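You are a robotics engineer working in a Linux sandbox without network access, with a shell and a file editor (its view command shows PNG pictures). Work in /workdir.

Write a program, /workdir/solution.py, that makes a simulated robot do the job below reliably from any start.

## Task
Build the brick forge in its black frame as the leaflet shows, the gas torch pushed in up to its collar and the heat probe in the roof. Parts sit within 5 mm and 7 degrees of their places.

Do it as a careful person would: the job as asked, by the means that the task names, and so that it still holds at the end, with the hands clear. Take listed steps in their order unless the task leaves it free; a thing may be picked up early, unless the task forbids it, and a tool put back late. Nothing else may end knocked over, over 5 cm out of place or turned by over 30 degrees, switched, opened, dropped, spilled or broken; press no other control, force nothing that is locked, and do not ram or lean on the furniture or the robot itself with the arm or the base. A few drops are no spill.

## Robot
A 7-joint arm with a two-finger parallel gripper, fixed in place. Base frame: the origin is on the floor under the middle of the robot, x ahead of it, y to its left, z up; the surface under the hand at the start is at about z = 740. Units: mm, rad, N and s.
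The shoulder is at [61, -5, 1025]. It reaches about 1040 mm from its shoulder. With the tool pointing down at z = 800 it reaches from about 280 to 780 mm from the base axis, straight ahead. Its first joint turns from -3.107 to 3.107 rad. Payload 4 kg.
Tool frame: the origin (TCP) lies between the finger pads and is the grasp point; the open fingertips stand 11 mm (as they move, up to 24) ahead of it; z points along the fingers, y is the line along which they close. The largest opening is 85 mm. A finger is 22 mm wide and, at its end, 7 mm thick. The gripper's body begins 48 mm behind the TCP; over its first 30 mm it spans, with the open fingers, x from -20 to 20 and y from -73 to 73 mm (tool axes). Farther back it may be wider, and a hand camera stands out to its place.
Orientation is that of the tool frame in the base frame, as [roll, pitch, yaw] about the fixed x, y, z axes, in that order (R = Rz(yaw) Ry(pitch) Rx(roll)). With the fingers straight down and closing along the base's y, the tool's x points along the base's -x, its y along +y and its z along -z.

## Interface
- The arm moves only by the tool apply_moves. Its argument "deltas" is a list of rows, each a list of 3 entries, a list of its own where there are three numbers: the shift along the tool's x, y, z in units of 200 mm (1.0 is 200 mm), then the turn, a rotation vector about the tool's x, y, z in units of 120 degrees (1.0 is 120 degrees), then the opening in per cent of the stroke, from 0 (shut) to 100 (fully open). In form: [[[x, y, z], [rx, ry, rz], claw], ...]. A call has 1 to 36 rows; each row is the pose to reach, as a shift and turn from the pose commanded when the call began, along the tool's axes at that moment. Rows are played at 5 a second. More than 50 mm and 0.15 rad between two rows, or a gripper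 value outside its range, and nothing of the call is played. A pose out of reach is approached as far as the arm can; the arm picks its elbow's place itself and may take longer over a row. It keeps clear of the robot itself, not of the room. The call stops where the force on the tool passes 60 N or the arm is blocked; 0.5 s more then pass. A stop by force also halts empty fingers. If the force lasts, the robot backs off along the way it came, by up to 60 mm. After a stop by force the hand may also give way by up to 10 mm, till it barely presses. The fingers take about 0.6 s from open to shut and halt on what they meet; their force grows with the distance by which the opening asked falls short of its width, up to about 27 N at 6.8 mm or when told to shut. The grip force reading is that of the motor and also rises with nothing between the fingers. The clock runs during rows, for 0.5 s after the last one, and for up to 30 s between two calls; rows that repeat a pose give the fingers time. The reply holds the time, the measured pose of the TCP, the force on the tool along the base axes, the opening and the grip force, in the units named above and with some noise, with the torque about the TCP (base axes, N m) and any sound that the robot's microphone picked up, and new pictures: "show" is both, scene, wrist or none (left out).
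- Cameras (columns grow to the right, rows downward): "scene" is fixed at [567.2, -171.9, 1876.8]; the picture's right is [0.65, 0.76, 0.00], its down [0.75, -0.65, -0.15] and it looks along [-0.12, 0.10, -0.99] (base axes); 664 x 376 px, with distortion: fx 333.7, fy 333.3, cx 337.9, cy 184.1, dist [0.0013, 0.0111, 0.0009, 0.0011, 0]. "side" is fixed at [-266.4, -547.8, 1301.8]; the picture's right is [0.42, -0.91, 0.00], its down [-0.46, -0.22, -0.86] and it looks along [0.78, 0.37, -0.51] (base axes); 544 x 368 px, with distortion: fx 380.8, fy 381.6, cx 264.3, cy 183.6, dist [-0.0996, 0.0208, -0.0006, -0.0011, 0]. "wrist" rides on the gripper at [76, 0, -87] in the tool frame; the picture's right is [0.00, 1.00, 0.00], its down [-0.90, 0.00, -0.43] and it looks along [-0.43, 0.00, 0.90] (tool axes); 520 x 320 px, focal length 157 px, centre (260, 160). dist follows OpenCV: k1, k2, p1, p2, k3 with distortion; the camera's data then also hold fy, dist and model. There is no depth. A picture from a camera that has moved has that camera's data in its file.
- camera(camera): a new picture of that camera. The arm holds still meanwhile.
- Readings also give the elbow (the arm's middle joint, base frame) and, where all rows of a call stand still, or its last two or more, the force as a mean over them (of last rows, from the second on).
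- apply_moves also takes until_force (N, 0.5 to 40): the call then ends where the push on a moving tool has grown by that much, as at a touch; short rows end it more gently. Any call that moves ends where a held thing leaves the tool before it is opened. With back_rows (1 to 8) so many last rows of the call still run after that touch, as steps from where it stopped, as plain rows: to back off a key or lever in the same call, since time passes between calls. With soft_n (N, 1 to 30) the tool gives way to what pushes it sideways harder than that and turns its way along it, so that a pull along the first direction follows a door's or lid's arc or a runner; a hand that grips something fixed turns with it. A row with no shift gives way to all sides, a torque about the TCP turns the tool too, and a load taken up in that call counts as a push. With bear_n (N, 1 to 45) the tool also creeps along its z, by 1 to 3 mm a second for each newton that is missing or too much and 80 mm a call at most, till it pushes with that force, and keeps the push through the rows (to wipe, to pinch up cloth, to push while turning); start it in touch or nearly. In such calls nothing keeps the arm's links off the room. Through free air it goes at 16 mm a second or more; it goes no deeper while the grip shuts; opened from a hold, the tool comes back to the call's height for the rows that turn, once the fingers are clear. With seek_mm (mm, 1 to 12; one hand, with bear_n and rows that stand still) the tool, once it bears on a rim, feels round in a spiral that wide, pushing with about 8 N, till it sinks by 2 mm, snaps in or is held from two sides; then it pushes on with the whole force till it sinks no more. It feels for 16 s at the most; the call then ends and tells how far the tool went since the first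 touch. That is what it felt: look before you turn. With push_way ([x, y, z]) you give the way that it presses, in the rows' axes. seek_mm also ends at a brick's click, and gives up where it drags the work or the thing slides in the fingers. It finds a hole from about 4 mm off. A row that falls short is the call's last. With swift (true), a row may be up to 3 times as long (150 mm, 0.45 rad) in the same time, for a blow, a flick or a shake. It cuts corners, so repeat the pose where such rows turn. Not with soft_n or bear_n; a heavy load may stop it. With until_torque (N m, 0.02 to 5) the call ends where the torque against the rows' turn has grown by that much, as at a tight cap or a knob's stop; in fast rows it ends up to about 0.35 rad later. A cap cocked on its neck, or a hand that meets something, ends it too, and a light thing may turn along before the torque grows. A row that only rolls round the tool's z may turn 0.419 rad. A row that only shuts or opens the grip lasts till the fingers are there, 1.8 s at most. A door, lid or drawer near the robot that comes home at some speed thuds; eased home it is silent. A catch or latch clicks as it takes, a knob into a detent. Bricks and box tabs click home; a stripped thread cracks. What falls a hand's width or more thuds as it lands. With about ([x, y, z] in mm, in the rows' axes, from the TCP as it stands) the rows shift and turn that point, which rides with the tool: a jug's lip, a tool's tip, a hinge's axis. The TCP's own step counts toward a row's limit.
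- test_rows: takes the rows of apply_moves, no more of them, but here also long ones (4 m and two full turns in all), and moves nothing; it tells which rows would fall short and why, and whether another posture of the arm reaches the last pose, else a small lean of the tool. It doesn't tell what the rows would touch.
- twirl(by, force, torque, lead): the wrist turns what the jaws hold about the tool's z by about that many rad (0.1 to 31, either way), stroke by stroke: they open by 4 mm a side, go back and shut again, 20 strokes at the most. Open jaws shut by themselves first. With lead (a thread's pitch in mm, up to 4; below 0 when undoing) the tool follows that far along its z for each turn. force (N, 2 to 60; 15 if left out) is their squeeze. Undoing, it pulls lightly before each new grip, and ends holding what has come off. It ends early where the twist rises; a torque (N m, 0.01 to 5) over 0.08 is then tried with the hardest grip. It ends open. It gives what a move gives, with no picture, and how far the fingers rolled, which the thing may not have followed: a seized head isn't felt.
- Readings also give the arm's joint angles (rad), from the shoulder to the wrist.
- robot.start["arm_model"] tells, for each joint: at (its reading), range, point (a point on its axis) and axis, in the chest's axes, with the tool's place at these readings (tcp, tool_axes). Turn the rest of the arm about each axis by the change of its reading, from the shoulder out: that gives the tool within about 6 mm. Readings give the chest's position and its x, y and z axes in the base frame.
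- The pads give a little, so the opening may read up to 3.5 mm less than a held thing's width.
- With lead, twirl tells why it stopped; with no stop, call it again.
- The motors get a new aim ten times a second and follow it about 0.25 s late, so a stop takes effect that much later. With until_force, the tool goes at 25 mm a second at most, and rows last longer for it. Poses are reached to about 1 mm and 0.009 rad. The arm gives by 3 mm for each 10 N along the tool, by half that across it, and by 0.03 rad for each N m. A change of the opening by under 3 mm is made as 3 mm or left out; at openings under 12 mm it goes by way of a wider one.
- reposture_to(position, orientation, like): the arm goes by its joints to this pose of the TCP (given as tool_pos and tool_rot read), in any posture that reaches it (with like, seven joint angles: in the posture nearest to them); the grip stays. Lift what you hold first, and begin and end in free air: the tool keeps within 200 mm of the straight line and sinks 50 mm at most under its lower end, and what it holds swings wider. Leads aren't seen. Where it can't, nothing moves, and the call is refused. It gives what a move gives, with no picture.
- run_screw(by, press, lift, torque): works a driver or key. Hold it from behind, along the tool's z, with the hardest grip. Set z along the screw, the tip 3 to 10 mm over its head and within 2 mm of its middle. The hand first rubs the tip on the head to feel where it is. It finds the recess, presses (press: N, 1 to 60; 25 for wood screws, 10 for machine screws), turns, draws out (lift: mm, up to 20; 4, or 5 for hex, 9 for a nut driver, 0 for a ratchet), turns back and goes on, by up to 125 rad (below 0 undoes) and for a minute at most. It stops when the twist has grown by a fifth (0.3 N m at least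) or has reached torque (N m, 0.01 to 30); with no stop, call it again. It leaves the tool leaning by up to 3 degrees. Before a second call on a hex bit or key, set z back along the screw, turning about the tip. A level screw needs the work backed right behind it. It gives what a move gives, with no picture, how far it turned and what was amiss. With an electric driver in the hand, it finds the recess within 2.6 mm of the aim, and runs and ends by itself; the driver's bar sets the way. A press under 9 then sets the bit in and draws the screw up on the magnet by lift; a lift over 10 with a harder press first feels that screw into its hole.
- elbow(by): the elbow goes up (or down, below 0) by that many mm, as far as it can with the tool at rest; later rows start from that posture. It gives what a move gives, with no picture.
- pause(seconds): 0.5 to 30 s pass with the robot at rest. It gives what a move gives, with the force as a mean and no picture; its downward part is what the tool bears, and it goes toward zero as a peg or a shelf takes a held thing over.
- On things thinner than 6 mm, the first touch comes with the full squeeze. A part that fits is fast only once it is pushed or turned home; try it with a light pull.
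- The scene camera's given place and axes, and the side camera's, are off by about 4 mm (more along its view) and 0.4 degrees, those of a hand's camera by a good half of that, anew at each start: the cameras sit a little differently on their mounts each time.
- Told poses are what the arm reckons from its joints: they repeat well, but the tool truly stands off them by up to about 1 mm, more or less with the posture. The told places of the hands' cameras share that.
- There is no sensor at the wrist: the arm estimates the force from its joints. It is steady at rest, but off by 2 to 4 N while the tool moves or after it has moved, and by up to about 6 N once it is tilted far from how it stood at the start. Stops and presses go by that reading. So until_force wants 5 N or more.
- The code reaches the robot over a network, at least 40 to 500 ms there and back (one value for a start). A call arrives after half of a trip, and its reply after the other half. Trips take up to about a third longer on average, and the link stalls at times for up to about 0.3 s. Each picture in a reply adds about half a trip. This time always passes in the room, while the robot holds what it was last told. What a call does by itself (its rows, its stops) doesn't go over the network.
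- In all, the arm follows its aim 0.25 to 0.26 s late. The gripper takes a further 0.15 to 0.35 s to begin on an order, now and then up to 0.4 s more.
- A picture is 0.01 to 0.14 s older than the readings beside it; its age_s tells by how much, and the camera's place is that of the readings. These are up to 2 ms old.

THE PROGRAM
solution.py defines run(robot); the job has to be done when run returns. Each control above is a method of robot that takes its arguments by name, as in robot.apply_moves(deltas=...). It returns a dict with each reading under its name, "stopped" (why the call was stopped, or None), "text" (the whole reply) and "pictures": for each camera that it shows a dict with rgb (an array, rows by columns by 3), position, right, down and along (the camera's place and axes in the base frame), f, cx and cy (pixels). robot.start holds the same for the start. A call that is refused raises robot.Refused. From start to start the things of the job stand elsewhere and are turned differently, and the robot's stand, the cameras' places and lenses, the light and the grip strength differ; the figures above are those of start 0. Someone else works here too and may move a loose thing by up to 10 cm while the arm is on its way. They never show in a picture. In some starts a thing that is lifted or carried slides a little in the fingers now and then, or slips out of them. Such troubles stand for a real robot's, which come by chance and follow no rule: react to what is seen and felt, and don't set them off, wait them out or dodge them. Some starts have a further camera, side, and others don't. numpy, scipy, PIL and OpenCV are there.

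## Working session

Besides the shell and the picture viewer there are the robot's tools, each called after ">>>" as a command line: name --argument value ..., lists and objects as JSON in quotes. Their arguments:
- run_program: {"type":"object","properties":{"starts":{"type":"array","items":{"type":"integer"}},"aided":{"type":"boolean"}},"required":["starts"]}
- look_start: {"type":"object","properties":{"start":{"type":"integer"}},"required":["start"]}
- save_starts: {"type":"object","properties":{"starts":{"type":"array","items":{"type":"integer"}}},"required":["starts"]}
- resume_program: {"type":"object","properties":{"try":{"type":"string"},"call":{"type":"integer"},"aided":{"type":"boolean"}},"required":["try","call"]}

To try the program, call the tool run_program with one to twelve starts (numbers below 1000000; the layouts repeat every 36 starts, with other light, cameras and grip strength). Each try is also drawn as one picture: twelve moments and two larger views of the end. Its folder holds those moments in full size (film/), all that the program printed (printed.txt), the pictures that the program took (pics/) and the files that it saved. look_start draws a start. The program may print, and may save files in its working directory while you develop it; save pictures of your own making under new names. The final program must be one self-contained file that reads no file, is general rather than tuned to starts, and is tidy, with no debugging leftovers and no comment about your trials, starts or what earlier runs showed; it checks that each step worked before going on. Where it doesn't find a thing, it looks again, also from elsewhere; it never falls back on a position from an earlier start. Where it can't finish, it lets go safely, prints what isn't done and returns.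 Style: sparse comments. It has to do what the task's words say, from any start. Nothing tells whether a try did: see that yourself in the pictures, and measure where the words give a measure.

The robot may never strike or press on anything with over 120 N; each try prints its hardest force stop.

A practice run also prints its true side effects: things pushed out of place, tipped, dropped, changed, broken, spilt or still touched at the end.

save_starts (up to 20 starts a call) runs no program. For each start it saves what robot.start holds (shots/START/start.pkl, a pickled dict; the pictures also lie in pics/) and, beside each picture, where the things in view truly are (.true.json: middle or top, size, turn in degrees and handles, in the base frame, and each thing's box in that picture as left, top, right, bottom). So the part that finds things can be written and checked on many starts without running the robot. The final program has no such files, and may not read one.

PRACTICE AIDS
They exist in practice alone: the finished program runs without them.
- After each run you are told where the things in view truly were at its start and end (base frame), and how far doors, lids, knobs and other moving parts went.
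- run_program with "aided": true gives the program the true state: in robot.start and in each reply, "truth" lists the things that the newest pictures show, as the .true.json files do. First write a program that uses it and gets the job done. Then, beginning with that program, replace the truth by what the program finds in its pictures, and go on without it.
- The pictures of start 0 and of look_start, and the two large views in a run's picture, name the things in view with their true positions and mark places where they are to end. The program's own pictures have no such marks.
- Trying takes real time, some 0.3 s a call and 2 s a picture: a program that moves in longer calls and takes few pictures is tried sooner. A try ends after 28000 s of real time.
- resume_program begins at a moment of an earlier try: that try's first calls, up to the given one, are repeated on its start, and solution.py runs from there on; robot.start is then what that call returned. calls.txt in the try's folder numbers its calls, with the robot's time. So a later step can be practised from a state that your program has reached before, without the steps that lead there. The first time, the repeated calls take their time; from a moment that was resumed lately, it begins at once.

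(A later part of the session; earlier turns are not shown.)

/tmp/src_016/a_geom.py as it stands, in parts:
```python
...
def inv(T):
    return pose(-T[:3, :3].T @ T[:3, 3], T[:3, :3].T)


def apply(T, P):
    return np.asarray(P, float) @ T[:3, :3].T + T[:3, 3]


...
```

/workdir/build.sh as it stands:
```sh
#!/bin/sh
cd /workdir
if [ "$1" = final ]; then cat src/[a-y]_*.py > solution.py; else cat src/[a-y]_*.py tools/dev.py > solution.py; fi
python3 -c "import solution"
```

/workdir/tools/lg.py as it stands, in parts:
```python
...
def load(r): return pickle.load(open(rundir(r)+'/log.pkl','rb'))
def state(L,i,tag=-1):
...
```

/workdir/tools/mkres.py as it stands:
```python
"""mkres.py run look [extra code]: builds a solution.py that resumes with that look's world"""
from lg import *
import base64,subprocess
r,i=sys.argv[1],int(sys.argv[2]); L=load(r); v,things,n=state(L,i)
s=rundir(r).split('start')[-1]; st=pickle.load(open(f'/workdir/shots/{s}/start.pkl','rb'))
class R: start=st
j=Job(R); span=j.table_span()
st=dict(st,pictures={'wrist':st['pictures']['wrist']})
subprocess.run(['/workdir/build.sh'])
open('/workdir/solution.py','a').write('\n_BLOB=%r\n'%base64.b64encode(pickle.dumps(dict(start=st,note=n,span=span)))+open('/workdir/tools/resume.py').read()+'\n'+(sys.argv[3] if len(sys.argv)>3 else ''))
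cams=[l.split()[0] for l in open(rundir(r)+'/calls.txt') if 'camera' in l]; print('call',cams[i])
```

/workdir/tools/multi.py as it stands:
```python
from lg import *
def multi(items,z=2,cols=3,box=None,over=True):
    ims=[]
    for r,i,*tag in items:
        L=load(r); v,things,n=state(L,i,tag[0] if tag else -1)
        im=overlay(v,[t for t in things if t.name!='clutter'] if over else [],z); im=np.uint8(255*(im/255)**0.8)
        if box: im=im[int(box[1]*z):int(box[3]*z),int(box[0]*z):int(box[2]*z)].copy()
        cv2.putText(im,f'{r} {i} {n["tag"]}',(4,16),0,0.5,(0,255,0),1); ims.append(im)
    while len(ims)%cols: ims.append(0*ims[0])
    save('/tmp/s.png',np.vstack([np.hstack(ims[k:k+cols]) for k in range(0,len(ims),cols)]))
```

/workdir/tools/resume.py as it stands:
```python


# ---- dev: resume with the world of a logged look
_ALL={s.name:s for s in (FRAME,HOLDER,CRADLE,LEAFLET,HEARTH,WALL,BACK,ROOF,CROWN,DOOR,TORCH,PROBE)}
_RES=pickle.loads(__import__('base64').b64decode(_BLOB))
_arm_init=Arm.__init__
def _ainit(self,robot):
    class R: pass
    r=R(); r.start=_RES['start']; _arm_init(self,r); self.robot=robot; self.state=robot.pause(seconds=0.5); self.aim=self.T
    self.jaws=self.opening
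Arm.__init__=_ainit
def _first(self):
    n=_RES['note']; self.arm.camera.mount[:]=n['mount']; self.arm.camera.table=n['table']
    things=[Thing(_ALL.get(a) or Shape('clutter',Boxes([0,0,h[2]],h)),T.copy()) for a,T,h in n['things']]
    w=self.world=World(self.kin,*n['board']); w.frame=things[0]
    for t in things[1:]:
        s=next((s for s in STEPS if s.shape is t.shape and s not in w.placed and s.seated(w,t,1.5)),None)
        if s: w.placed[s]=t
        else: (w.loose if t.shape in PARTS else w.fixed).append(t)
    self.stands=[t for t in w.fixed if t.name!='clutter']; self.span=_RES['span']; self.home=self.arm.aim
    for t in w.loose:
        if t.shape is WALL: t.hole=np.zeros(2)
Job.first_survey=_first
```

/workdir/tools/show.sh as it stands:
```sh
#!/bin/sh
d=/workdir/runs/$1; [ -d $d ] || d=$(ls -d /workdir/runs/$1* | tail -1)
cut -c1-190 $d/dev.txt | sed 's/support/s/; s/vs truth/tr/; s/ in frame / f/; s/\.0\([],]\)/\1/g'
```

```bash
cd /workdir/tools; ./show.sh 017_start15 | grep -A8 "MOVE roof brick -> back" | cut -c1-140; python3 - <<'EOF'
from lg import *
L=load('017_start15'); F=state(L,73)[1][0].T
for i in range(46,82):
    tr=L[i]['truth']
    print(i,[(t['name'][:4],apply(inv(F),t['centre']).round(0).tolist()) for t in tr if t['name'] in('back brick','roof brick','door brick') and apply(inv(F),t['centre'])[0]>40 and abs(apply(inv(F),t['centre'])[1])<100])
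from multi import multi
multi([('017_start15',72),('017_start15',73),('017_start15',74),('017_start15',75)],1.6,2)
EOF
```

```text
MOVE roof brick -> back roof brick cost 0.6 width 48.0 open 74 G [0,-1,17] z [-0.05,0.11,-0.99] real 371
  #48 confirm roof brick [384.2,-121.3,756] moved [1,1.2,0] s 0.94 colour 0.98 tr [0.2,0.7,0] tilt 0
  #49 held roof brick shift [0.2,-0.2,-0.7] turn [-0,-8,-0] s 0.89 tr [0.3,0.1,-0.6] tilt 0 f[-140.8,-331.3,115.5]
  #50 held roof brick shift [0.3,0.2,-0] turn [0,-9,-1] s 0.78 tr [0.5,0,-0.7] tilt 0 f[48,-0.2,137.3]
  #50 forge [0.13,-0.01,-0] 0.1
  #51 held roof brick shift [-0.2,-0.4,0.6] turn [-0,10,1] s 0.87 tr [0.5,0.6,0.3] tilt 1 f[52.9,0.5,112.3]
  #51 ERROR back roof brick mean [0.9,0.5,0.8] max [1,0.5,1.1] tr [0.5,0.6,0.3] tilt 1
  #52 ERROR back roof brick mean [1,0.6,0.1] max [1.1,0.7,0.1] tr [0.6,0.8,-0.5] tilt 0
MOVE roof brick -> front roof brick cost 0.4 width 48.0 open 74 G [0,0,9] z [-0,0,-1] real 398
46 [('back', [60.0, 1.0, 66.0]), ('door', [138.0, -57.0, 41.0])]
47 [('back', [60.0, -0.0, 66.0]), ('door', [138.0, -57.0, 41.0])]
48 [('back', [60.0, -0.0, 66.0]), ('door', [138.0, -57.0, 41.0])]
49 [('back', [60.0, -0.0, 66.0]), ('door', [138.0, -57.0, 41.0])]
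50 [('back', [60.0, -0.0, 66.0]), ('door', [138.0, -57.0, 41.0]), ('roof', [47.0, -0.0, 138.0])]
51 [('back', [60.0, -0.0, 66.0]), ('door', [138.0, -57.0, 41.0]), ('roof', [52.0, -0.0, 112.0])]
52 [('back', [60.0, -0.0, 66.0]), ('door', [138.0, -57.0, 41.0]), ('roof', [52.0, -0.0, 112.0])]
53 [('back', [60.0, -0.0, 66.0]), ('door', [138.0, -57.0, 41.0]), ('roof', [52.0, -0.0, 112.0])]
54 [('back', [60.0, -0.0, 66.0]), ('door', [138.0, -57.0, 41.0]), ('roof', [52.0, -0.0, 112.0])]
55 [('back', [60.0, -0.0, 66.0]), ('door', [138.0, -57.0, 41.0]), ('roof', [52.0, -0.0, 112.0])]
56 [('back', [60.0, -0.0, 66.0]), ('door', [138.0, -57.0, 41.0]), ('roof', [52.0, -0.0, 112.0])]
57 [('back', [60.0, -0.0, 66.0]), ('door', [138.0, -57.0, 41.0]), ('roof', [52.0, -0.0, 112.0])]
58 [('back', [60.0, -0.0, 66.0]), ('door', [138.0, -57.0, 41.0]), ('roof', [52.0, -0.0, 112.0])]
59 [('back', [60.0, -0.0, 66.0]), ('door', [138.0, -57.0, 41.0]), ('roof', [52.0, -0.0, 112.0])]
60 [('back', [60.0, -0.0, 66.0]), ('door', [138.0, -57.0, 41.0]), ('roof', [52.0, -0.0, 112.0])]
61 [('back', [60.0, -0.0, 66.0]), ('door', [138.0, -57.0, 41.0]), ('roof', [52.0, -0.0, 112.0])]
62 [('back', [60.0, -0.0, 66.0]), ('door', [138.0, -57.0, 41.0]), ('roof', [52.0, -0.0, 112.0])]
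63 [('back', [60.0, -0.0, 66.0]), ('door', [138.0, -57.0, 41.0]), ('roof', [52.0, -0.0, 112.0])]
64 [('back', [60.0, -0.0, 66.0]), ('door', [138.0, -57.0, 41.0]), ('roof', [52.0, -0.0, 112.0])]
65 [('back', [60.0, -0.0, 66.0]), ('door', [138.0, -57.0, 41.0]), ('roof', [52.0, -0.0, 112.0])]
66 [('back', [60.0, -0.0, 66.0]), ('door', [138.0, -57.0, 41.0]), ('roof', [52.0, -0.0, 112.0])]
67 [('back', [60.0, -0.0, 66.0]), ('door', [138.0, -57.0, 41.0]), ('roof', [52.0, -0.0, 112.0])]
68 [('back', [60.0, -0.0, 66.0]), ('door', [138.0, -57.0, 41.0]), ('roof', [52.0, -0.0, 112.0])]
69 [('back', [60.0, -0.0, 66.0]), ('door', [138.0, -57.0, 41.0]), ('roof', [52.0, -0.0, 112.0])]
70 [('back', [60.0, -0.0, 66.0]), ('door', [138.0, -57.0, 41.0]), ('roof', [52.0, -0.0, 112.0])]
71 [('back', [60.0, -0.0, 66.0]), ('door', [138.0, -57.0, 41.0]), ('roof', [52.0, -0.0, 112.0])]
72 [('back', [60.0, -0.0, 66.0]), ('door', [138.0, -57.0, 41.0]), ('roof', [52.0, -0.0, 112.0])]
73 [('back', [60.0, -0.0, 66.0]), ('door', [138.0, -57.0, 41.0]), ('roof', [52.0, -0.0, 112.0])]
74 [('back', [56.0, 1.0, 66.0]), ('door', [118.0, 28.0, 16.0]), ('roof', [49.0, 1.0, 112.0])]
75 [('back', [56.0, 1.0, 66.0]), ('door', [118.0, 28.0, 16.0]), ('roof', [49.0, 1.0, 112.0])]
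76 [('back', [56.0, 1.0, 66.0]), ('door', [118.0, 28.0, 16.0]), ('roof', [49.0, 1.0, 112.0])]
77 [('back', [56.0, 1.0, 66.0]), ('door', [118.0, 28.0, 16.0]), ('roof', [49.0, 1.0, 112.0])]
78 [('back', [56.0, 1.0, 66.0]), ('door', [118.0, 28.0, 16.0]), ('roof', [49.0, 1.0, 112.0])]
79 [('back', [56.0, 1.0, 66.0]), ('door', [118.0, 28.0, 16.0]), ('roof', [49.0, 1.0, 112.0])]
80 [('back', [56.0, 1.0, 66.0]), ('door', [118.0, 28.0, 16.0]), ('roof', [49.0, 1.0, 112.0])]
81 [('back', [56.0, 1.0, 66.0]), ('door', [118.0, 28.0, 16.0]), ('roof', [49.0, 1.0, 112.0])]
```

View /tmp/s.png

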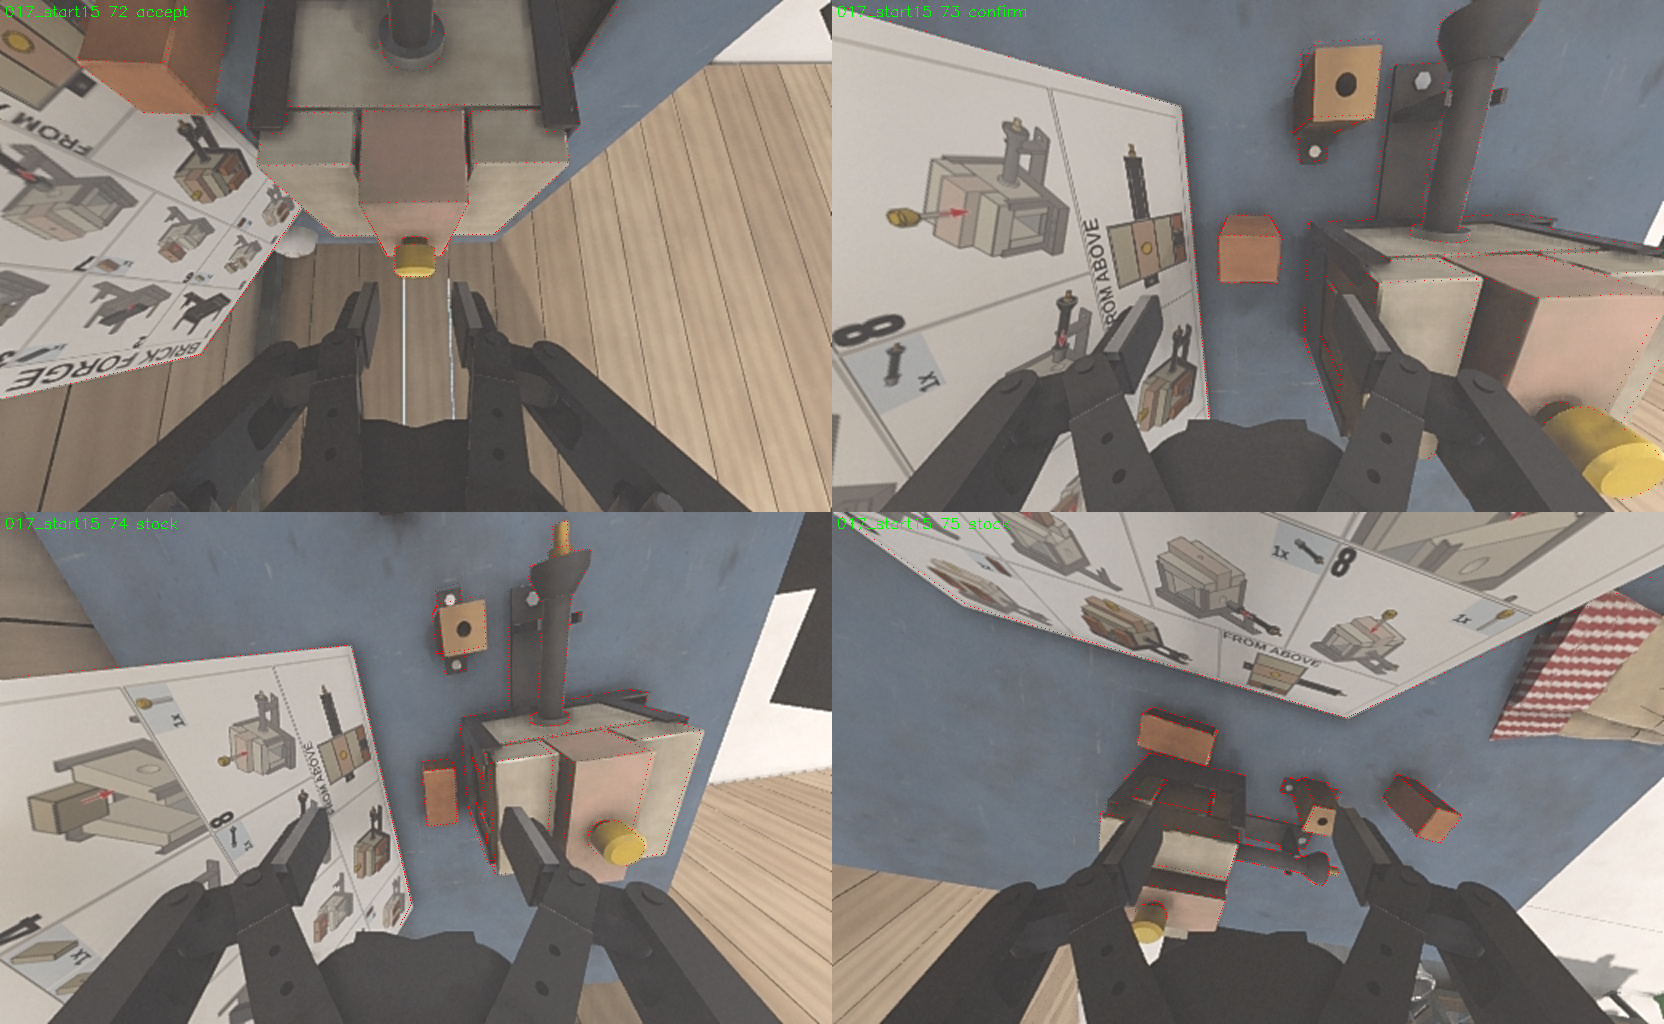

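```bash
cd /workdir/tools; python3 mkres.py 017_start15 81 '
_as=World.aside; _n=[0]
def _aside(self,t,away,waiting=()):
    _n[0]+=1
    return self.push(t) if _n[0]==1 else _as(self,t,away,waiting)
World.aside=_aside
'
```

```text
call 287
```

>>> resume_program --try "017_start15" --call 287 --aided true

```text
start 15: the program crashed; ended at 583 s after 1 calls; force stops 0; side effects: none; picture: runs/018_start15/film.png
truly, at the start (base frame, mm): hearth slab middle [540.0, 424.0, 751.0], turned 126.0 degrees; plain wall brick middle [577.0, 645.0, 778.0], turned -90.0 degrees; drilled wall brick middle [611.0, 563.0, 778.0], turned 113.0 degrees; back brick middle [351.0, 470.0, 770.0], turned 20.0 degrees; roof brick middle [418.0, 588.0, 756.0], turned 42.0 degrees; door brick middle [664.0, 153.0, 781.0], turned -3.0 degrees; roof brick middle [384.0, -122.0, 756.0], turned -66.0 degrees; door brick middle [639.0, -65.0, 781.0], turned 176.0 degrees; drilled roof brick middle [600.0, -167.0, 766.0], turned 146.0 degrees; gas torch middle [420.0, 220.0, 777.0], turned -159.0 degrees; heat probe middle [423.0, 28.0, 750.0], turned -44.0 degrees
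truly, at the end (base frame, mm): hearth slab middle [526.0, 210.0, 765.0], turned 90.0 degrees; plain wall brick middle [526.0, 255.0, 798.0], turned -90.0 degrees; drilled wall brick middle [526.0, 165.0, 798.0], turned -90.0 degrees; back brick middle [582.0, 211.0, 806.0], turned -87.0 degrees; roof brick middle [473.0, 211.0, 852.0], turned 90.0 degrees; door brick middle [644.0, 238.0, 756.0], turned -4.0 degrees; roof brick middle [575.0, 211.0, 852.0], turned -91.0 degrees; door brick middle [639.0, -65.0, 781.0], turned 176.0 degrees; drilled roof brick middle [525.0, 211.0, 862.0], turned -91.0 degrees; gas torch middle [526.0, 89.0, 798.0], turned -90.0 degrees; heat probe middle [525.0, 211.0, 868.0], turned 157.0 degrees
Traceback (most recent call last):
  File "solution.py", line 1976, in run
    try: _run(robot)
         ~~~~^^^^^^^
  File "solution.py", line 1892, in run
    part()
    ~~~~^^
  File "solution.py", line 1853, in build
    self.first_survey()
    ~~~~~~~~~~~~~~~~~^^
  File "solution.py", line 2001, in _first
    s=next((s for s in STEPS if s.shape is t.shape and s not in w.placed and s.seated(w,t,1.5)),None)
  File "solution.py", line 2001, in <genexpr>
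    s=next((s for s in STEPS if s.shape is t.shape and s not in w.placed and s.seated(w,t,1.5)),None)
                                                                             ~~~~~~~~^^^^^^^^^
  File "solution.py", line 1069, in seated
    return (np.abs(self.error(world, thing)) < SEATED + guided + slack).all()
                   ~~~~~~~~~~^^^^^^^^^^^^^^
  File "solution.py", line 1911, in g
    if after: after(self,r,c,*a,**k)
              ~~~~~^^^^^^^^^^^^^^^^^
  File "solution.py", line 1960, in _err
    if _job[0].held is None: _note(type('V',(),dict(index=len(_LOG)-1)),'accept')
                             ~~~~~^^^^^^^^^^^^^^^^^^^^^^^^^^^^^^^^^^^^^^^^^^^^^^^
  File "solution.py", line 1922, in _note
    _LOG[view.index]['notes'].append(dict(tag=tag,mount=j.arm.camera.mount.copy(),table=j.arm.camera.table.copy(),things=[(t.name,t.T.copy(),t.shape.boxes.h[0]) for t in w.things],held=j.held and w.things.index(j.held),G=j.G,width=j.width,board=(w.table,w.half)))
    ~~~~^^^^^^^^^^^^
IndexError: list index out of range
```

```bash
cd /workdir/tools; sed -i "s/^    n=_RES\['note'\]; self.arm.camera.mount/    self.arm.look(); n=_RES['note']; self.arm.camera.mount/" resume.py; python3 mkres.py 017_start15 81 '
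_as=World.aside; _n=[0]
def _aside(self,t,away,waiting=()):
    _n[0]+=1
    return self.push(t) if _n[0]==1 else _as(self,t,away,waiting)
World.aside=_aside
'
```

```text
call 287
```

>>> resume_program --try "017_start15" --call 287 --aided true

```text
start 15: the program ran to its end; ended at 776 s after 93 calls; force stops 0; side effects: none; picture: runs/019_start15/film.png
truly, at the start (base frame, mm): hearth slab middle [540.0, 424.0, 751.0], turned 126.0 degrees; plain wall brick middle [577.0, 645.0, 778.0], turned -90.0 degrees; drilled wall brick middle [611.0, 563.0, 778.0], turned 113.0 degrees; back brick middle [351.0, 470.0, 770.0], turned 20.0 degrees; roof brick middle [418.0, 588.0, 756.0], turned 42.0 degrees; door brick middle [664.0, 153.0, 781.0], turned -3.0 degrees; roof brick middle [384.0, -122.0, 756.0], turned -66.0 degrees; door brick middle [639.0, -65.0, 781.0], turned 176.0 degrees; drilled roof brick middle [600.0, -167.0, 766.0], turned 146.0 degrees; gas torch middle [420.0, 220.0, 777.0], turned -159.0 degrees; heat probe middle [423.0, 28.0, 750.0], turned -44.0 degrees
truly, at the end (base frame, mm): hearth slab middle [526.0, 210.0, 765.0], turned 90.0 degrees; plain wall brick middle [526.0, 255.0, 798.0], turned -90.0 degrees; drilled wall brick middle [526.0, 165.0, 798.0], turned -90.0 degrees; roof brick middle [473.0, 211.0, 852.0], turned 90.0 degrees; door brick middle [429.0, 250.0, 795.0], turned -90.0 degrees; roof brick middle [575.0, 211.0, 852.0], turned -91.0 degrees; door brick middle [427.0, 169.0, 795.0], turned -90.0 degrees; drilled roof brick middle [525.0, 211.0, 862.0], turned -91.0 degrees; gas torch middle [526.0, 89.0, 798.0], turned -90.0 degrees; heat probe middle [525.0, 211.0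, 868.0], turned 157.0 degrees; leaflet middle [814.0, 255.0, 873.0], turned -91.0 degrees
the forge is built
```

```bash
cd /workdir/tools; ./show.sh 019 | cut -c1-150
```

```text
  #0 ERROR hearth slab mean [0.6,0.2,-0.3] max [0.7,0.4,0.5] tr [0.7,0.4,-0.3] tilt 0
  #0 ERROR plain wall mean [0.5,0.9,-0.1] max [0.6,1.2,0.2] tr [0.7,0.7,-0.5] tilt 0
  #0 ERROR drilled wall mean [0.3,-0.9,0.4] max [0.4,1.4,0.6] tr [0.3,-0.1,-0.1] tilt 0
  #0 ERROR back brick mean [0.7,0.4,-0.2] max [0.9,0.5,0.2] 
  #0 ERROR back roof brick mean [1,0.6,0.1] max [1.1,0.7,0.1] tr [4.1,-0.2,-0.4] tilt 0
  #0 ERROR front roof brick mean [-0.6,0.2,0.1] max [0.6,0.3,0.2] tr [0.5,-0.4,-0.3] tilt 0
  #0 ERROR drilled roof brick mean [0.3,-0,0.2] max [0.5,0.1,0.2] tr [1.4,-0.8,-0.3] tilt 0
  #0 ERROR gas torch mean [0.1,-0.3,0.2] max [0.2,0.4,0.8] tr [0.2,-0.5,0.2] tilt 1
  #0 ERROR heat probe mean [-0.2,1.3,0.3] max [0.2,1.3,0.3] tr [1.2,0.5,0.3] tilt 0
PUSH door brick [643.8,180.7,772.9] [647.4,231.6,772.9] [-0.15,0.01,-0.99]
  #1 confirm door brick [644.4,237,756] moved [0.2,0.2,-0] s 0.85 colour 0.91 tr [0.4,-1,-0] tilt 90
  NOT STAYING roof brick [579,211,852] 0.43 0.93
  #9 ERROR back roof brick mean [-2.2,0.5,0.3] max [3.1,0.9,1.2] tr [0.8,-0.3,-0.2] tilt 0
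  NOT STAYING back brick [587,211,806] 0.35 0.73
PLACED 0.03 0.67 0.82 0.35 0.88 0.81 0.77 0.86 0.68
  NOT STAYING door brick [644,237,756] 0.34 0.50
STOCK True 2 ['leafl', 'probe', 'torch', 'clutt'] holes crown
MOVE door brick -> aside cost 4.0 width 40.0 open 58 G [-16,0,8] z [0.13,-0.62,-0.78] real 62
  #10 confirm door brick [644.6,283.5,756] moved [-2.6,-0.8,-0] s 0.92 colour 0.96 tr [-2.4,-1.5,-0] tilt 90
   t661 play 1 jaws 0/43.9  off [-0.9,-0.7,-0.3] [0,-1,-5] F [2,2,3]  
  #11 held door brick shift [2.1,0.7,-2.6] turn [3,-6,-3] s 0.79 tr [0.6,-0.7,-1] tilt 90 f[118.4,71.3,114.9]
  #12 held door brick shift [1.1,0.4,-1.2] turn [1,-7,-1] s 0.77 tr [0.3,-2.1,-1.8] tilt 0 f[-133.3,210.4,140.2]
MOVE door brick -> left door cost 1.0 width 40.0 open 66 G [-7,0,43] z [0.09,-0.07,-0.99] real 110
  #13 confirm door brick [392.7,425,781] moved [-0.3,2,-0] s 0.89 colour 0.98 tr [-0.3,-0,-0] tilt 0
  #14 held door brick shift [0.2,-0.1,-0.6] turn [2,-3,-0] s 0.92 tr [-0.5,0.4,0.1] tilt 0 f[-134.1,213.8,141.1]
  #15 held door brick shift [-0,0.2,-0] turn [-0,-3,-0] s 0.91 tr [-0.9,-0.1,-0.6] tilt 0 f[-105.1,39.4,83.3]
  #15 forge [-0.49,-0.19,-0.06] -1.1
  #16 held door brick shift [0,0.1,0] turn [-1,-1,-0] s 0.87 tr [-0.8,-0.5,-0.4] tilt 0 f[-97.5,40.1,54.6]
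  #16 ERROR left door mean [-0.5,-0.4,-0.4] max [0.6,0.5,0.4] tr [-0.8,-0.5,-0.4] tilt 0
  #17 ERROR left door mean [-0.6,-1,-0.1] max [0.7,1,0.1] tr [-0.9,-0.1,-0.1] tilt 0
MOVE door brick -> right door cost 1.0 width 40.0 open 66 G [7,0,43] z [-0.01,-0.12,-0.99] real 145
  #18 confirm door brick [638.2,-65.4,781] moved [-0.4,0.5,0] s 0.91 colour 0.98 tr [-0.8,-0.4,-0] tilt 0
  #19 held door brick shift [-0.2,-0.4,-0.2] turn [2,7,-0] s 0.94 tr [-0.8,-0.7,-0.5] tilt 0 f[112.4,-274.5,140.5]
  #20 held door brick shift [0.5,-0.2,-0.7] turn [-1,-9,-0] s 0.86 tr [0.1,-0.7,-0.7] tilt 0 f[-104.3,-41.2,83.3]
  #20 forge [-0.01,-0.28,-0.05] -1.9
  #21 held door brick shift [-0.1,-0,-0.2] turn [-0,-1,0] s 0.33 tr [-0.1,-0.4,-0.6] tilt 0 f[-97.5,-41.7,54.4]
  #21 ERROR right door mean [-0.5,-1.2,-0.6] max [0.5,1.3,0.6] tr [-0.1,-0.4,-0.6] tilt 0
  #22 ERROR right door mean [-0.9,-1.5,0] max [1,1.6,0.1] tr [0.4,-0.7,-0] tilt 0
PLACED 0.43 0.78 0.85 0.39 0.70 0.82 0.77 0.78 0.69 0.84 0.71
END real 205
```

```bash
cd /workdir && ls && cat build.sh && wc -l src/* tools/* && ./build.sh && wc -l solution.py
```

```text
build.sh
pics
runs
shots
solution.py
src
start0
tools
#!/bin/sh
cd /workdir
if [ "$1" = final ]; then cat src/[a-y]_*.py > solution.py; else cat src/[a-y]_*.py tools/dev.py > solution.py; fi
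python3 -c "import solution"
   173 src/a_geom.py
   171 src/b_models.py
   204 src/c_vision.py
    64 src/d_kin.py
   345 src/e_detect.py
    70 src/f_arm.py
   449 src/g_plan.py
   420 src/h_job.py
     2 tools/brief.sh
    12 tools/cls.py
    31 tools/col.py
    25 tools/col2.py
    15 tools/col3.py
    21 tools/common.py
    12 tools/cr.py
    29 tools/det1.py
    13 tools/det2.py
    10 tools/det3.py
    86 tools/dev.py
    17 tools/e1.py
    26 tools/e2.py
    34 tools/e3.py
     8 tools/e4.py
    28 tools/e5.py
    17 tools/ed.py
    72 tools/explib.py
    12 tools/h1.py
    20 tools/h2.py
    22 tools/h3.py
     7 tools/hv.py
    22 tools/leaf.py
    35 tools/lg.py
     3 tools/lib.py
    11 tools/mkres.py
    75 tools/model.py
    23 tools/model2.py
    10 tools/multi.py
     8 tools/p1.py
    22 tools/pl1.py
    11 tools/pl2.py
    19 tools/pl3.py
    13 tools/r1.py
    18 tools/r2.py
    17 tools/r3.py
    10 tools/r4.py
     9 tools/r5.py
    23 tools/resume.py
     3 tools/show.sh
    33 tools/sv.py
     3 tools/sv2.py
    23 tools/t1.py
    14 tools/t2.py
    33 tools/t3.py
    23 tools/tc.py
    23 tools/tomo.py
    30 tools/tri.py
     8 tools/z1.py
  2937 total
1982 solution.py
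```

```bash
cd /workdir && cat src/a_geom.py src/b_models.py
```

```text
"""Builds the brick forge: hearth, walls, back, roof, torch, probe, doors. Units: mm, rad, N."""
import collections
import functools
import itertools

import cv2
import numpy as np
from scipy import ndimage
from scipy.spatial.transform import Rotation

TABLE = 740.0
EX, EY, EZ = np.eye(3)


class Trouble(Exception):
    """A step did not go as planned."""


# ---------------------------------------------------------------- geometry

def unit(v):
    v = np.asarray(v, float)
    return v / np.maximum(np.linalg.norm(v, axis=-1, keepdims=True), 1e-9)


def rot(v):
    return cv2.Rodrigues(np.asarray(v, float))[0]


def rotvec(R):
    return Rotation.from_matrix(R).as_rotvec()


def pose(t=(0, 0, 0), R=None):
    T = np.eye(4)
    T[:3, 3] = t
    if R is not None:
        T[:3, :3] = R
    return T


def flat(x, y, yaw, z=0.0):
    return pose((x, y, TABLE + z), rot(EZ * yaw))


def inv(T):
    return pose(-T[:3, :3].T @ T[:3, 3], T[:3, :3].T)


def apply(T, P):
    return np.asarray(P, float) @ T[:3, :3].T + T[:3, 3]


def shifted(T, d):
    return pose(T[:3, 3] + d, T[:3, :3])


def turned(T, w, about=None):
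    about = T[:3, 3] if about is None else about
    R = rot(w)
    return pose(about + R @ (T[:3, 3] - about), R @ T[:3, :3])


def facing(t, z, x):
    """The pose at t whose z axis is z and whose x axis is as near to x as can be."""
    z = unit(z)
    x = unit(x - z * np.dot(x, z))
    return pose(t, np.column_stack([x, np.cross(z, x), z]))


def heading(angle):
    return np.array([np.cos(angle), np.sin(angle), 0.0])


def azimuth(v):
    return np.arctan2(v[1], v[0])


def apart(A, B):
    return np.linalg.norm(A[:3, 3] - B[:3, 3]), np.linalg.norm(rotvec(A[:3, :3].T @ B[:3, :3]))


def between(A, B, step=35.0, turn=0.12):
    far, angle = apart(A, B)
    n = max(1, int(np.ceil(max(far / step, angle / turn))))
    w = rotvec(B[:3, :3] @ A[:3, :3].T)
    return [shifted(turned(A, w * f), (B[:3, 3] - A[:3, 3]) * f) for f in np.arange(1, n + 1) / n]


def through(A, poses, step=35.0):
    return [T for a, b in zip([A, *poses], poses) for T in between(a, b, step)]


class Boxes:
    """A set of oriented boxes: centres, half sizes and axes."""

    def __init__(self, c, h, R=None):
        self.c = np.asarray(c, float).reshape(-1, 3)
        self.h = np.asarray(h, float).reshape(-1, 3)
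        self.R = np.tile(np.eye(3), (len(self.c), 1, 1)) if R is None else np.asarray(R, float).reshape(-1, 3, 3)

    @staticmethod
    def spans(rows):
        s = np.asarray(rows, float).reshape(-1, 3, 2)
        return Boxes(s.mean(2), np.abs(s[..., 1] - s[..., 0]) / 2)

    @staticmethod
    def join(sets):
        sets = list(sets) + [Boxes([], [])]
        return Boxes(*(np.concatenate([getattr(s, k) for s in sets]) for k in "chR"))

    def at(self, T):
        return Boxes(apply(T, self.c), self.h, T[:3, :3] @ self.R)

    def along(self, poses):
        return Boxes.join(self.at(T) for T in poses)

    def grown(self, d):
        return Boxes(self.c, np.maximum(self.h + d, 0.01), self.R)

    def pick(self, keep):
        return Boxes(self.c[keep], self.h[keep], self.R[keep])

    def corners(self):
        signs = np.array(list(itertools.product((-1, 1), repeat=3)))
        return self.c[:, None] + (signs * self.h[:, None]) @ self.R.transpose(0, 2, 1)

    def distance(self, P):
        local = (np.asarray(P, float).reshape(-1, 3) - self.c[:, None]) @ self.R
        return np.linalg.norm(np.maximum(np.abs(local) - self.h[:, None], 0), axis=2).min(0, initial=1e9)

    def entry(self, eye, P):
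        """How far along the way from the eye to each point, as a share of it, the first box begins."""
        o = (eye - self.c[:, None]) @ self.R
        d = (P - eye) @ self.R
        d = np.where(np.abs(d) < 1e-9, 1e-9, d)
        a, b = (-self.h[:, None] - o) / d, (self.h[:, None] - o) / d
        enter, leave = np.minimum(a, b).max(2), np.maximum(a, b).min(2)
        return np.where((enter < leave) & (leave > 0), enter, np.inf).min(0, initial=np.inf)

    def hide(self, eye, P):
        return self.entry(eye, P) < 1

    def gap(self, other, enough=25.0):
        """A lower bound of the distance to the other set, by separating axes; below 0 they overlap."""
        d = other.c[None] - self.c[:, None]
        reach = np.einsum("nij,nj->ni", np.abs(self.R), self.h)[:, None] \
            + np.einsum("nij,nj->ni", np.abs(other.R), other.h)[None]
        i, j = np.nonzero((np.abs(d) - reach).max(2) < enough)
        if not len(i):
            return enough
        A, B = self.R[i].transpose(0, 2, 1), other.R[j].transpose(0, 2, 1)
        cross = np.cross(A[:, :, None], B[:, None]).reshape(-1, 9, 3)
        size = np.linalg.norm(cross, axis=2, keepdims=True)
        axes = np.concatenate([A, B, np.where(size > 1e-3, cross / np.maximum(size, 1e-3), A[:, :1])], 1)
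        span = np.abs(axes @ self.R[i]) @ self.h[i][..., None] + np.abs(axes @ other.R[j]) @ other.h[j][..., None]
        return min(enough, (np.abs(axes @ d[i, j][..., None]) - span).max(1).min())


def box_edges(boxes, step=4.0):
    """Points along the convex edges of a union of boxes, with their direction and the normals of both faces."""
    rows = []
    for c, h, R in zip(boxes.c, boxes.h, boxes.R):
        for k in range(3):
            i, j = (k + 1) % 3, (k + 2) % 3
            n = int(2 * (h[k] - 1.5) / step)
            for si, sj, s in itertools.product((-1, 1), (-1, 1), (np.arange(n + 1) - n / 2) * step):
                if h[k] >= 3:
                    p = c + R[:, k] * s + si * h[i] * R[:, i] + sj * h[j] * R[:, j]
                    rows.append([p, R[:, k], si * R[:, i], sj * R[:, j]])
    P, D, N1, N2 = np.array(rows).transpose(1, 0, 2)
    convex = (boxes.distance(P + 0.6 * N1 - 0.3 * N2) > 0) & (boxes.distance(P + 0.6 * N2 - 0.3 * N1) > 0)
    return P[convex], D[convex], N1[convex], N2[convex]


# ---------------------------------------------------------------- shapes

class Shape:
    """A rigid shape made of boxes, or one turned about its x axis and given as (x, radius) pairs."""

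    def __init__(self, name, boxes=None, profile=None, colour=None, marks=(), rests=(), outline_only=False):
        self.name, self.colour, self.marks, self.rests, self.outline_only = name, colour, marks, rests, outline_only
        self.profile = None if profile is None else np.array(profile, float)
        self.is_round = profile is not None
        self.chamfer = 1.5 if rests else 0.0
        if profile is None:
            self.boxes = boxes
            self.edges = box_edges(boxes)
            return
        spans = []
        for (a, ra), (b, rb) in zip(profile, profile[1:]):
            cuts = np.linspace(0, 1, 2 + int(abs(rb - ra) // 4))
            for f, g in zip(cuts, cuts[1:]) if b > a else ():
                r = max(ra + f * (rb - ra), ra + g * (rb - ra))
                spans.append((a + f * (b - a), a + g * (b - a), -r, r, -r, r))
        square = Boxes.spans(spans)
        slim = Boxes(square.c, square.h * [1, 0.97, 0.5])
        self.boxes = Boxes.join(slim.at(pose(R=rot(EX * k * np.pi / 4))) for k in range(4))

    def inside(self, P):
        x, r = self.profile.T
        return np.hypot(P[..., 1], P[..., 2]) < np.interp(P[..., 0], x + 1e-6 * np.arange(len(x)), r, 0, 0) - 0.25

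    def end_on(self, eye):
        """Whether the eye looks along a long shape, so that its end hides the rest."""
        if self.is_round:
            return unit(eye - EX * self.profile[0, 0] * 0.8)[0] < -0.92
        half = self.boxes.h[0]
        return half.max() > 50 and np.delete(np.abs(eye) - half, half.argmax()).max() < 20

    def hides(self, eye, P):
        if not self.is_round:
            return self.boxes.grown(-0.15).hide(eye, P)
        steps = np.r_[0.7:10:0.7, 10:90:2.0]
        return self.inside(P[:, None] + unit(eye - P)[:, None] * steps[:, None]).any(1)

    def contour(self, eye, up):
        """The edge points that an eye, given in the shape's axes, sees; their directions and outward normals."""
        if not self.is_round:
            P, D, N1, N2 = self.edges
            a, b = ((unit(eye - P) * N).sum(1) for N in (N1, N2))
            keep = (np.maximum(a, b) > 0.05) & ((a * b < 0) | (not self.outline_only))
            # A chamfer shows its outer rim in the outline, and its shaded rim between two faces.
            share = np.where(a * b < 0, np.abs(a) > np.abs(b), 0.5 + (N1 - N2) @ up / 2).clip(0, 1)[:, None]
            cut, N = self.chamfer * (share * N1 + (1 - share) * N2), N1 + N2
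        else:
            P, D, N = self.round_contour(eye)
            keep, cut = np.ones(len(P), bool), 0
        keep[keep] = ~self.hides(eye, P[keep])
        P, D, N = (P - cut)[keep], D[keep], N[keep]
        across = unit(np.cross(D, eye - P))
        N = across * np.sign((across * N).sum(1, keepdims=True))
        if self.outline_only:
            keep = ~self.boxes.hide(eye, eye + 3 * (P + 2.0 * N - eye))
            P, D, N = P[keep], D[keep], N[keep]
        return P, D, N

    def round_contour(self, eye):
        rows = []
        off, bearing = max(np.hypot(eye[1], eye[2]), 1e-6), np.arctan2(eye[2], eye[1])
        for (a, ra), (b, rb) in zip(self.profile, self.profile[1:]):
            if b - a >= 4:
                slope, n = (rb - ra) / (b - a), int((b - a) // 3)
                for x in a + (np.arange(n) + 0.5) * (b - a) / n:
                    r = ra + slope * (x - a)
                    c = (r + slope * (eye[0] - x)) / off
                    for phi in (bearing + np.arccos(c), bearing - np.arccos(c)) if abs(c) < 1 else ():
                        out = np.array([0, np.cos(phi), np.sin(phi)])
                        rows.append([EX * x + r * out, unit(EX + slope * out), out - slope * EX])
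        for before, (x, r), after in zip(self.profile, self.profile[1:], self.profile[2:]):
            u, v = unit((x, r) - before), unit(after - (x, r))
            if u[0] * v[1] - u[1] * v[0] < -0.3:
                for phi in np.linspace(0, 2 * np.pi, max(8, int(2 * r)), endpoint=False):
                    out = np.array([0, np.cos(phi), np.sin(phi)])
                    p, n1, n2 = EX * x + r * out, u[0] * out - u[1] * EX, v[0] * out - v[1] * EX
                    if np.dot(eye - p, n1) * np.dot(eye - p, n2) < 0:
                        rows.append([p, np.cross(EX, out), n1 + n2])
        return np.array(rows).reshape(-1, 3, 3).transpose(1, 0, 2)


def brick(name, size, colour):
    half = np.array(size) / 2
    turns = [rot(w * np.pi / 2) for w in (0 * EX, EX, EY, 2 * EX, -EX, -EY)]
    return Shape(name, Boxes([0, 0, 0], half), colour=colour, rests=[pose(EZ * (np.abs(R[2]) @ half), R) for R in turns])


def mirrored(rows):
    return [r for x0, x1, y0, y1, z0, z1 in rows for r in ((x0, x1, y0, y1, z0, z1), (x0, x1, -y1, -y0, z0, z1))]


EYE = (76, 0, -87)


def fingertip(opening):
    """How far the fingertips stand ahead of the TCP."""
    return np.sqrt(57.3 ** 2 - (opening / 2 - 5.5) ** 2) - 32.9


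@functools.lru_cache(maxsize=None)
def hand(opening, camera=True):
    """The gripper, its camera and the wrist in the tool frame."""
    h, tip = opening / 2, fingertip(opening)
    root, joint = np.array([0, 13.2, -77.5]), np.array([0, h + 7.5, tip - 44.5])
    crank = np.array([0, 30.6, -83.5]) + rot(EX * (0.7 - np.arcsin((h - 5.5) / 57.3))) @ [0, 31.5, -3.75]
    heel = joint + [0, 18, -6.5]
    links = [(root, joint, 19.5, 6), (crank, heel, 13.5, 5.5), (heel, joint + [0, 0, 8], 13.5, 5.5),
             (crank, np.array([0, 30.6, -83.5]), 12, 7)]
    side = Boxes.join([Boxes((a + b) / 2, [wide, thick, np.linalg.norm(b - a) / 2 + 0.7 * thick],
                             facing(a, b - a, EX)[:3, :3]) for a, b, wide, thick in links]
                      + [Boxes.spans([(-11, 11, h, h + 7.5, tip - 20, tip), (-11, 11, h, h + 9, tip - 38, tip - 20)])])
    body = [(-37, 37, -20, 20, -90, -65.5), (-35, 35, -40, 40, -105, -72)]
    if camera:
        body += [(-38, 38, -44, 44, -150, -88), (36, 98, -23, 23, -125, -76), (-47, 47, -47, 47, -330, -145),
                 (30, 85, -48, 48, -205, -145)]
    return Boxes.join([side, side.at(pose(R=rot(EZ * np.pi))), Boxes.spans(body)])


class Thing:
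    def __init__(self, shape, T):
        self.shape, self.T, self.name = shape, T, shape.name
        self.hole = np.zeros(2)

    @property
    def boxes(self):
        return self.shape.boxes.at(self.T)

    @property
    def at(self):
        return self.T[:3, 3]


# The frame's axes: x toward its back, y away from the torch rest, origin on the table under the chamber's middle.
FLOOR, LEDGE, RIM, POST = 14.0, 19.5, 27.0, 110.0
CRADLED = 36.0
FRAME = Shape("frame", Boxes.spans(mirrored([
    (-117, 80, 61.5, 64.5, 0, RIM), (-77, 77, 28.3, 62, 0, LEDGE), (-115, -79, 16.5, 19.5, 0, 23.5),
    (63.5, 80, 61.5, 64.5, 0, POST), (77, 80, 49, 64.5, 0, POST),
    (-80, -63.5, 61.5, 64.5, 0, POST), (-80, -77, 49, 64.5, 0, POST)]) + [
    (-117, 80, -64.5, 64.5, 0, FLOOR), (77, 80, -64.5, 64.5, 0, 50), (-80, -77, -64.5, 64.5, 0, 23.5),
    (-117, -114, -64.5, 64.5, 0, RIM), (-20, 20, -185, 90, 0, 4.5), (-18, 18, -152, -144, 0, 47),
    (-18, -11.3, -152, -144, 0, 63), (11.3, 18, -152, -144, 0, 63)]), colour="iron", outline_only=True)
HOLDER = Shape("probe stand", Boxes.spans([(-18, 18, -18, 18, 0, 70), (-12, 12, -40, 40, 0, 3)]), colour="wood")
CRADLE = Shape("torch stand", Boxes.spans(mirrored([
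    (-17, 17, 36, 44, 0, 25), (-17, -12, 36, 44, 0, 44), (12, 17, 36, 44, 0, 44)]) + [(-17, 17, -44, 44, 0, 6)]),
    colour="wood")
LEAFLET = Shape("leaflet", Boxes([0, 0, 151], [1, 210, 151]).at(pose(R=rot(EY * 0.506))), outline_only=True)

HEARTH = brick("hearth slab", (152, 55, 22), "slate")
WALL = brick("wall brick", (152, 32, 76), "sand")
BACK = brick("back brick", (32, 54, 59.5), "sand")
ROOF = brick("roof brick", (48, 121, 32), "sand")
CROWN = brick("drilled roof brick", (52, 121, 52), "pink")
DOOR = brick("door brick", (32, 40, 82), "red")
# Both point along +x. Marks: a colour, where along the axis and how far beside it, and its weight.
TORCH = Shape("gas torch", profile=[
    (-90, 0), (-90, 4.8), (-75, 4.8), (-75, 7.5), (-68.5, 7.5), (-68.5, 20.5), (-61.2, 20.5), (-42, 10.5), (54, 10.5),
    (54, 16.6), (59.5, 16.6), (59.5, 12.5), (89, 12.5), (90, 11.5), (90, 0)], marks=[
    ("steel", (66, 75, 84), 0, 0.45), ("iron", range(-64, 50, 8), 0, 0.4), ("brass", (-85, -78), 0, 0.25),
    ("iron", range(-35, 50, 12), 22, -0.2)], rests=[pose(EZ * 18.7, rot(EY * 0.029))])
PROBE = Shape("heat probe", profile=[
    (-44.5, 0), (-44.5, 12), (-42, 14), (-26.5, 14), (-26.5, 9), (-19.5, 9), (-19.5, 5), (39.8, 5), (44.5, 1.5),
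    (44.5, 0)], marks=[("yellow", (-39, -31), 0, 0.5), ("steel", range(-12, 40, 7), 0, 0.5)],
    rests=[pose(EZ * 10.4, rot(EY * 0.135))])
PARTS = {WALL: 2, CROWN: 1, ROOF: 2, HEARTH: 1, DOOR: 2, BACK: 1, PROBE: 1, TORCH: 1}
```

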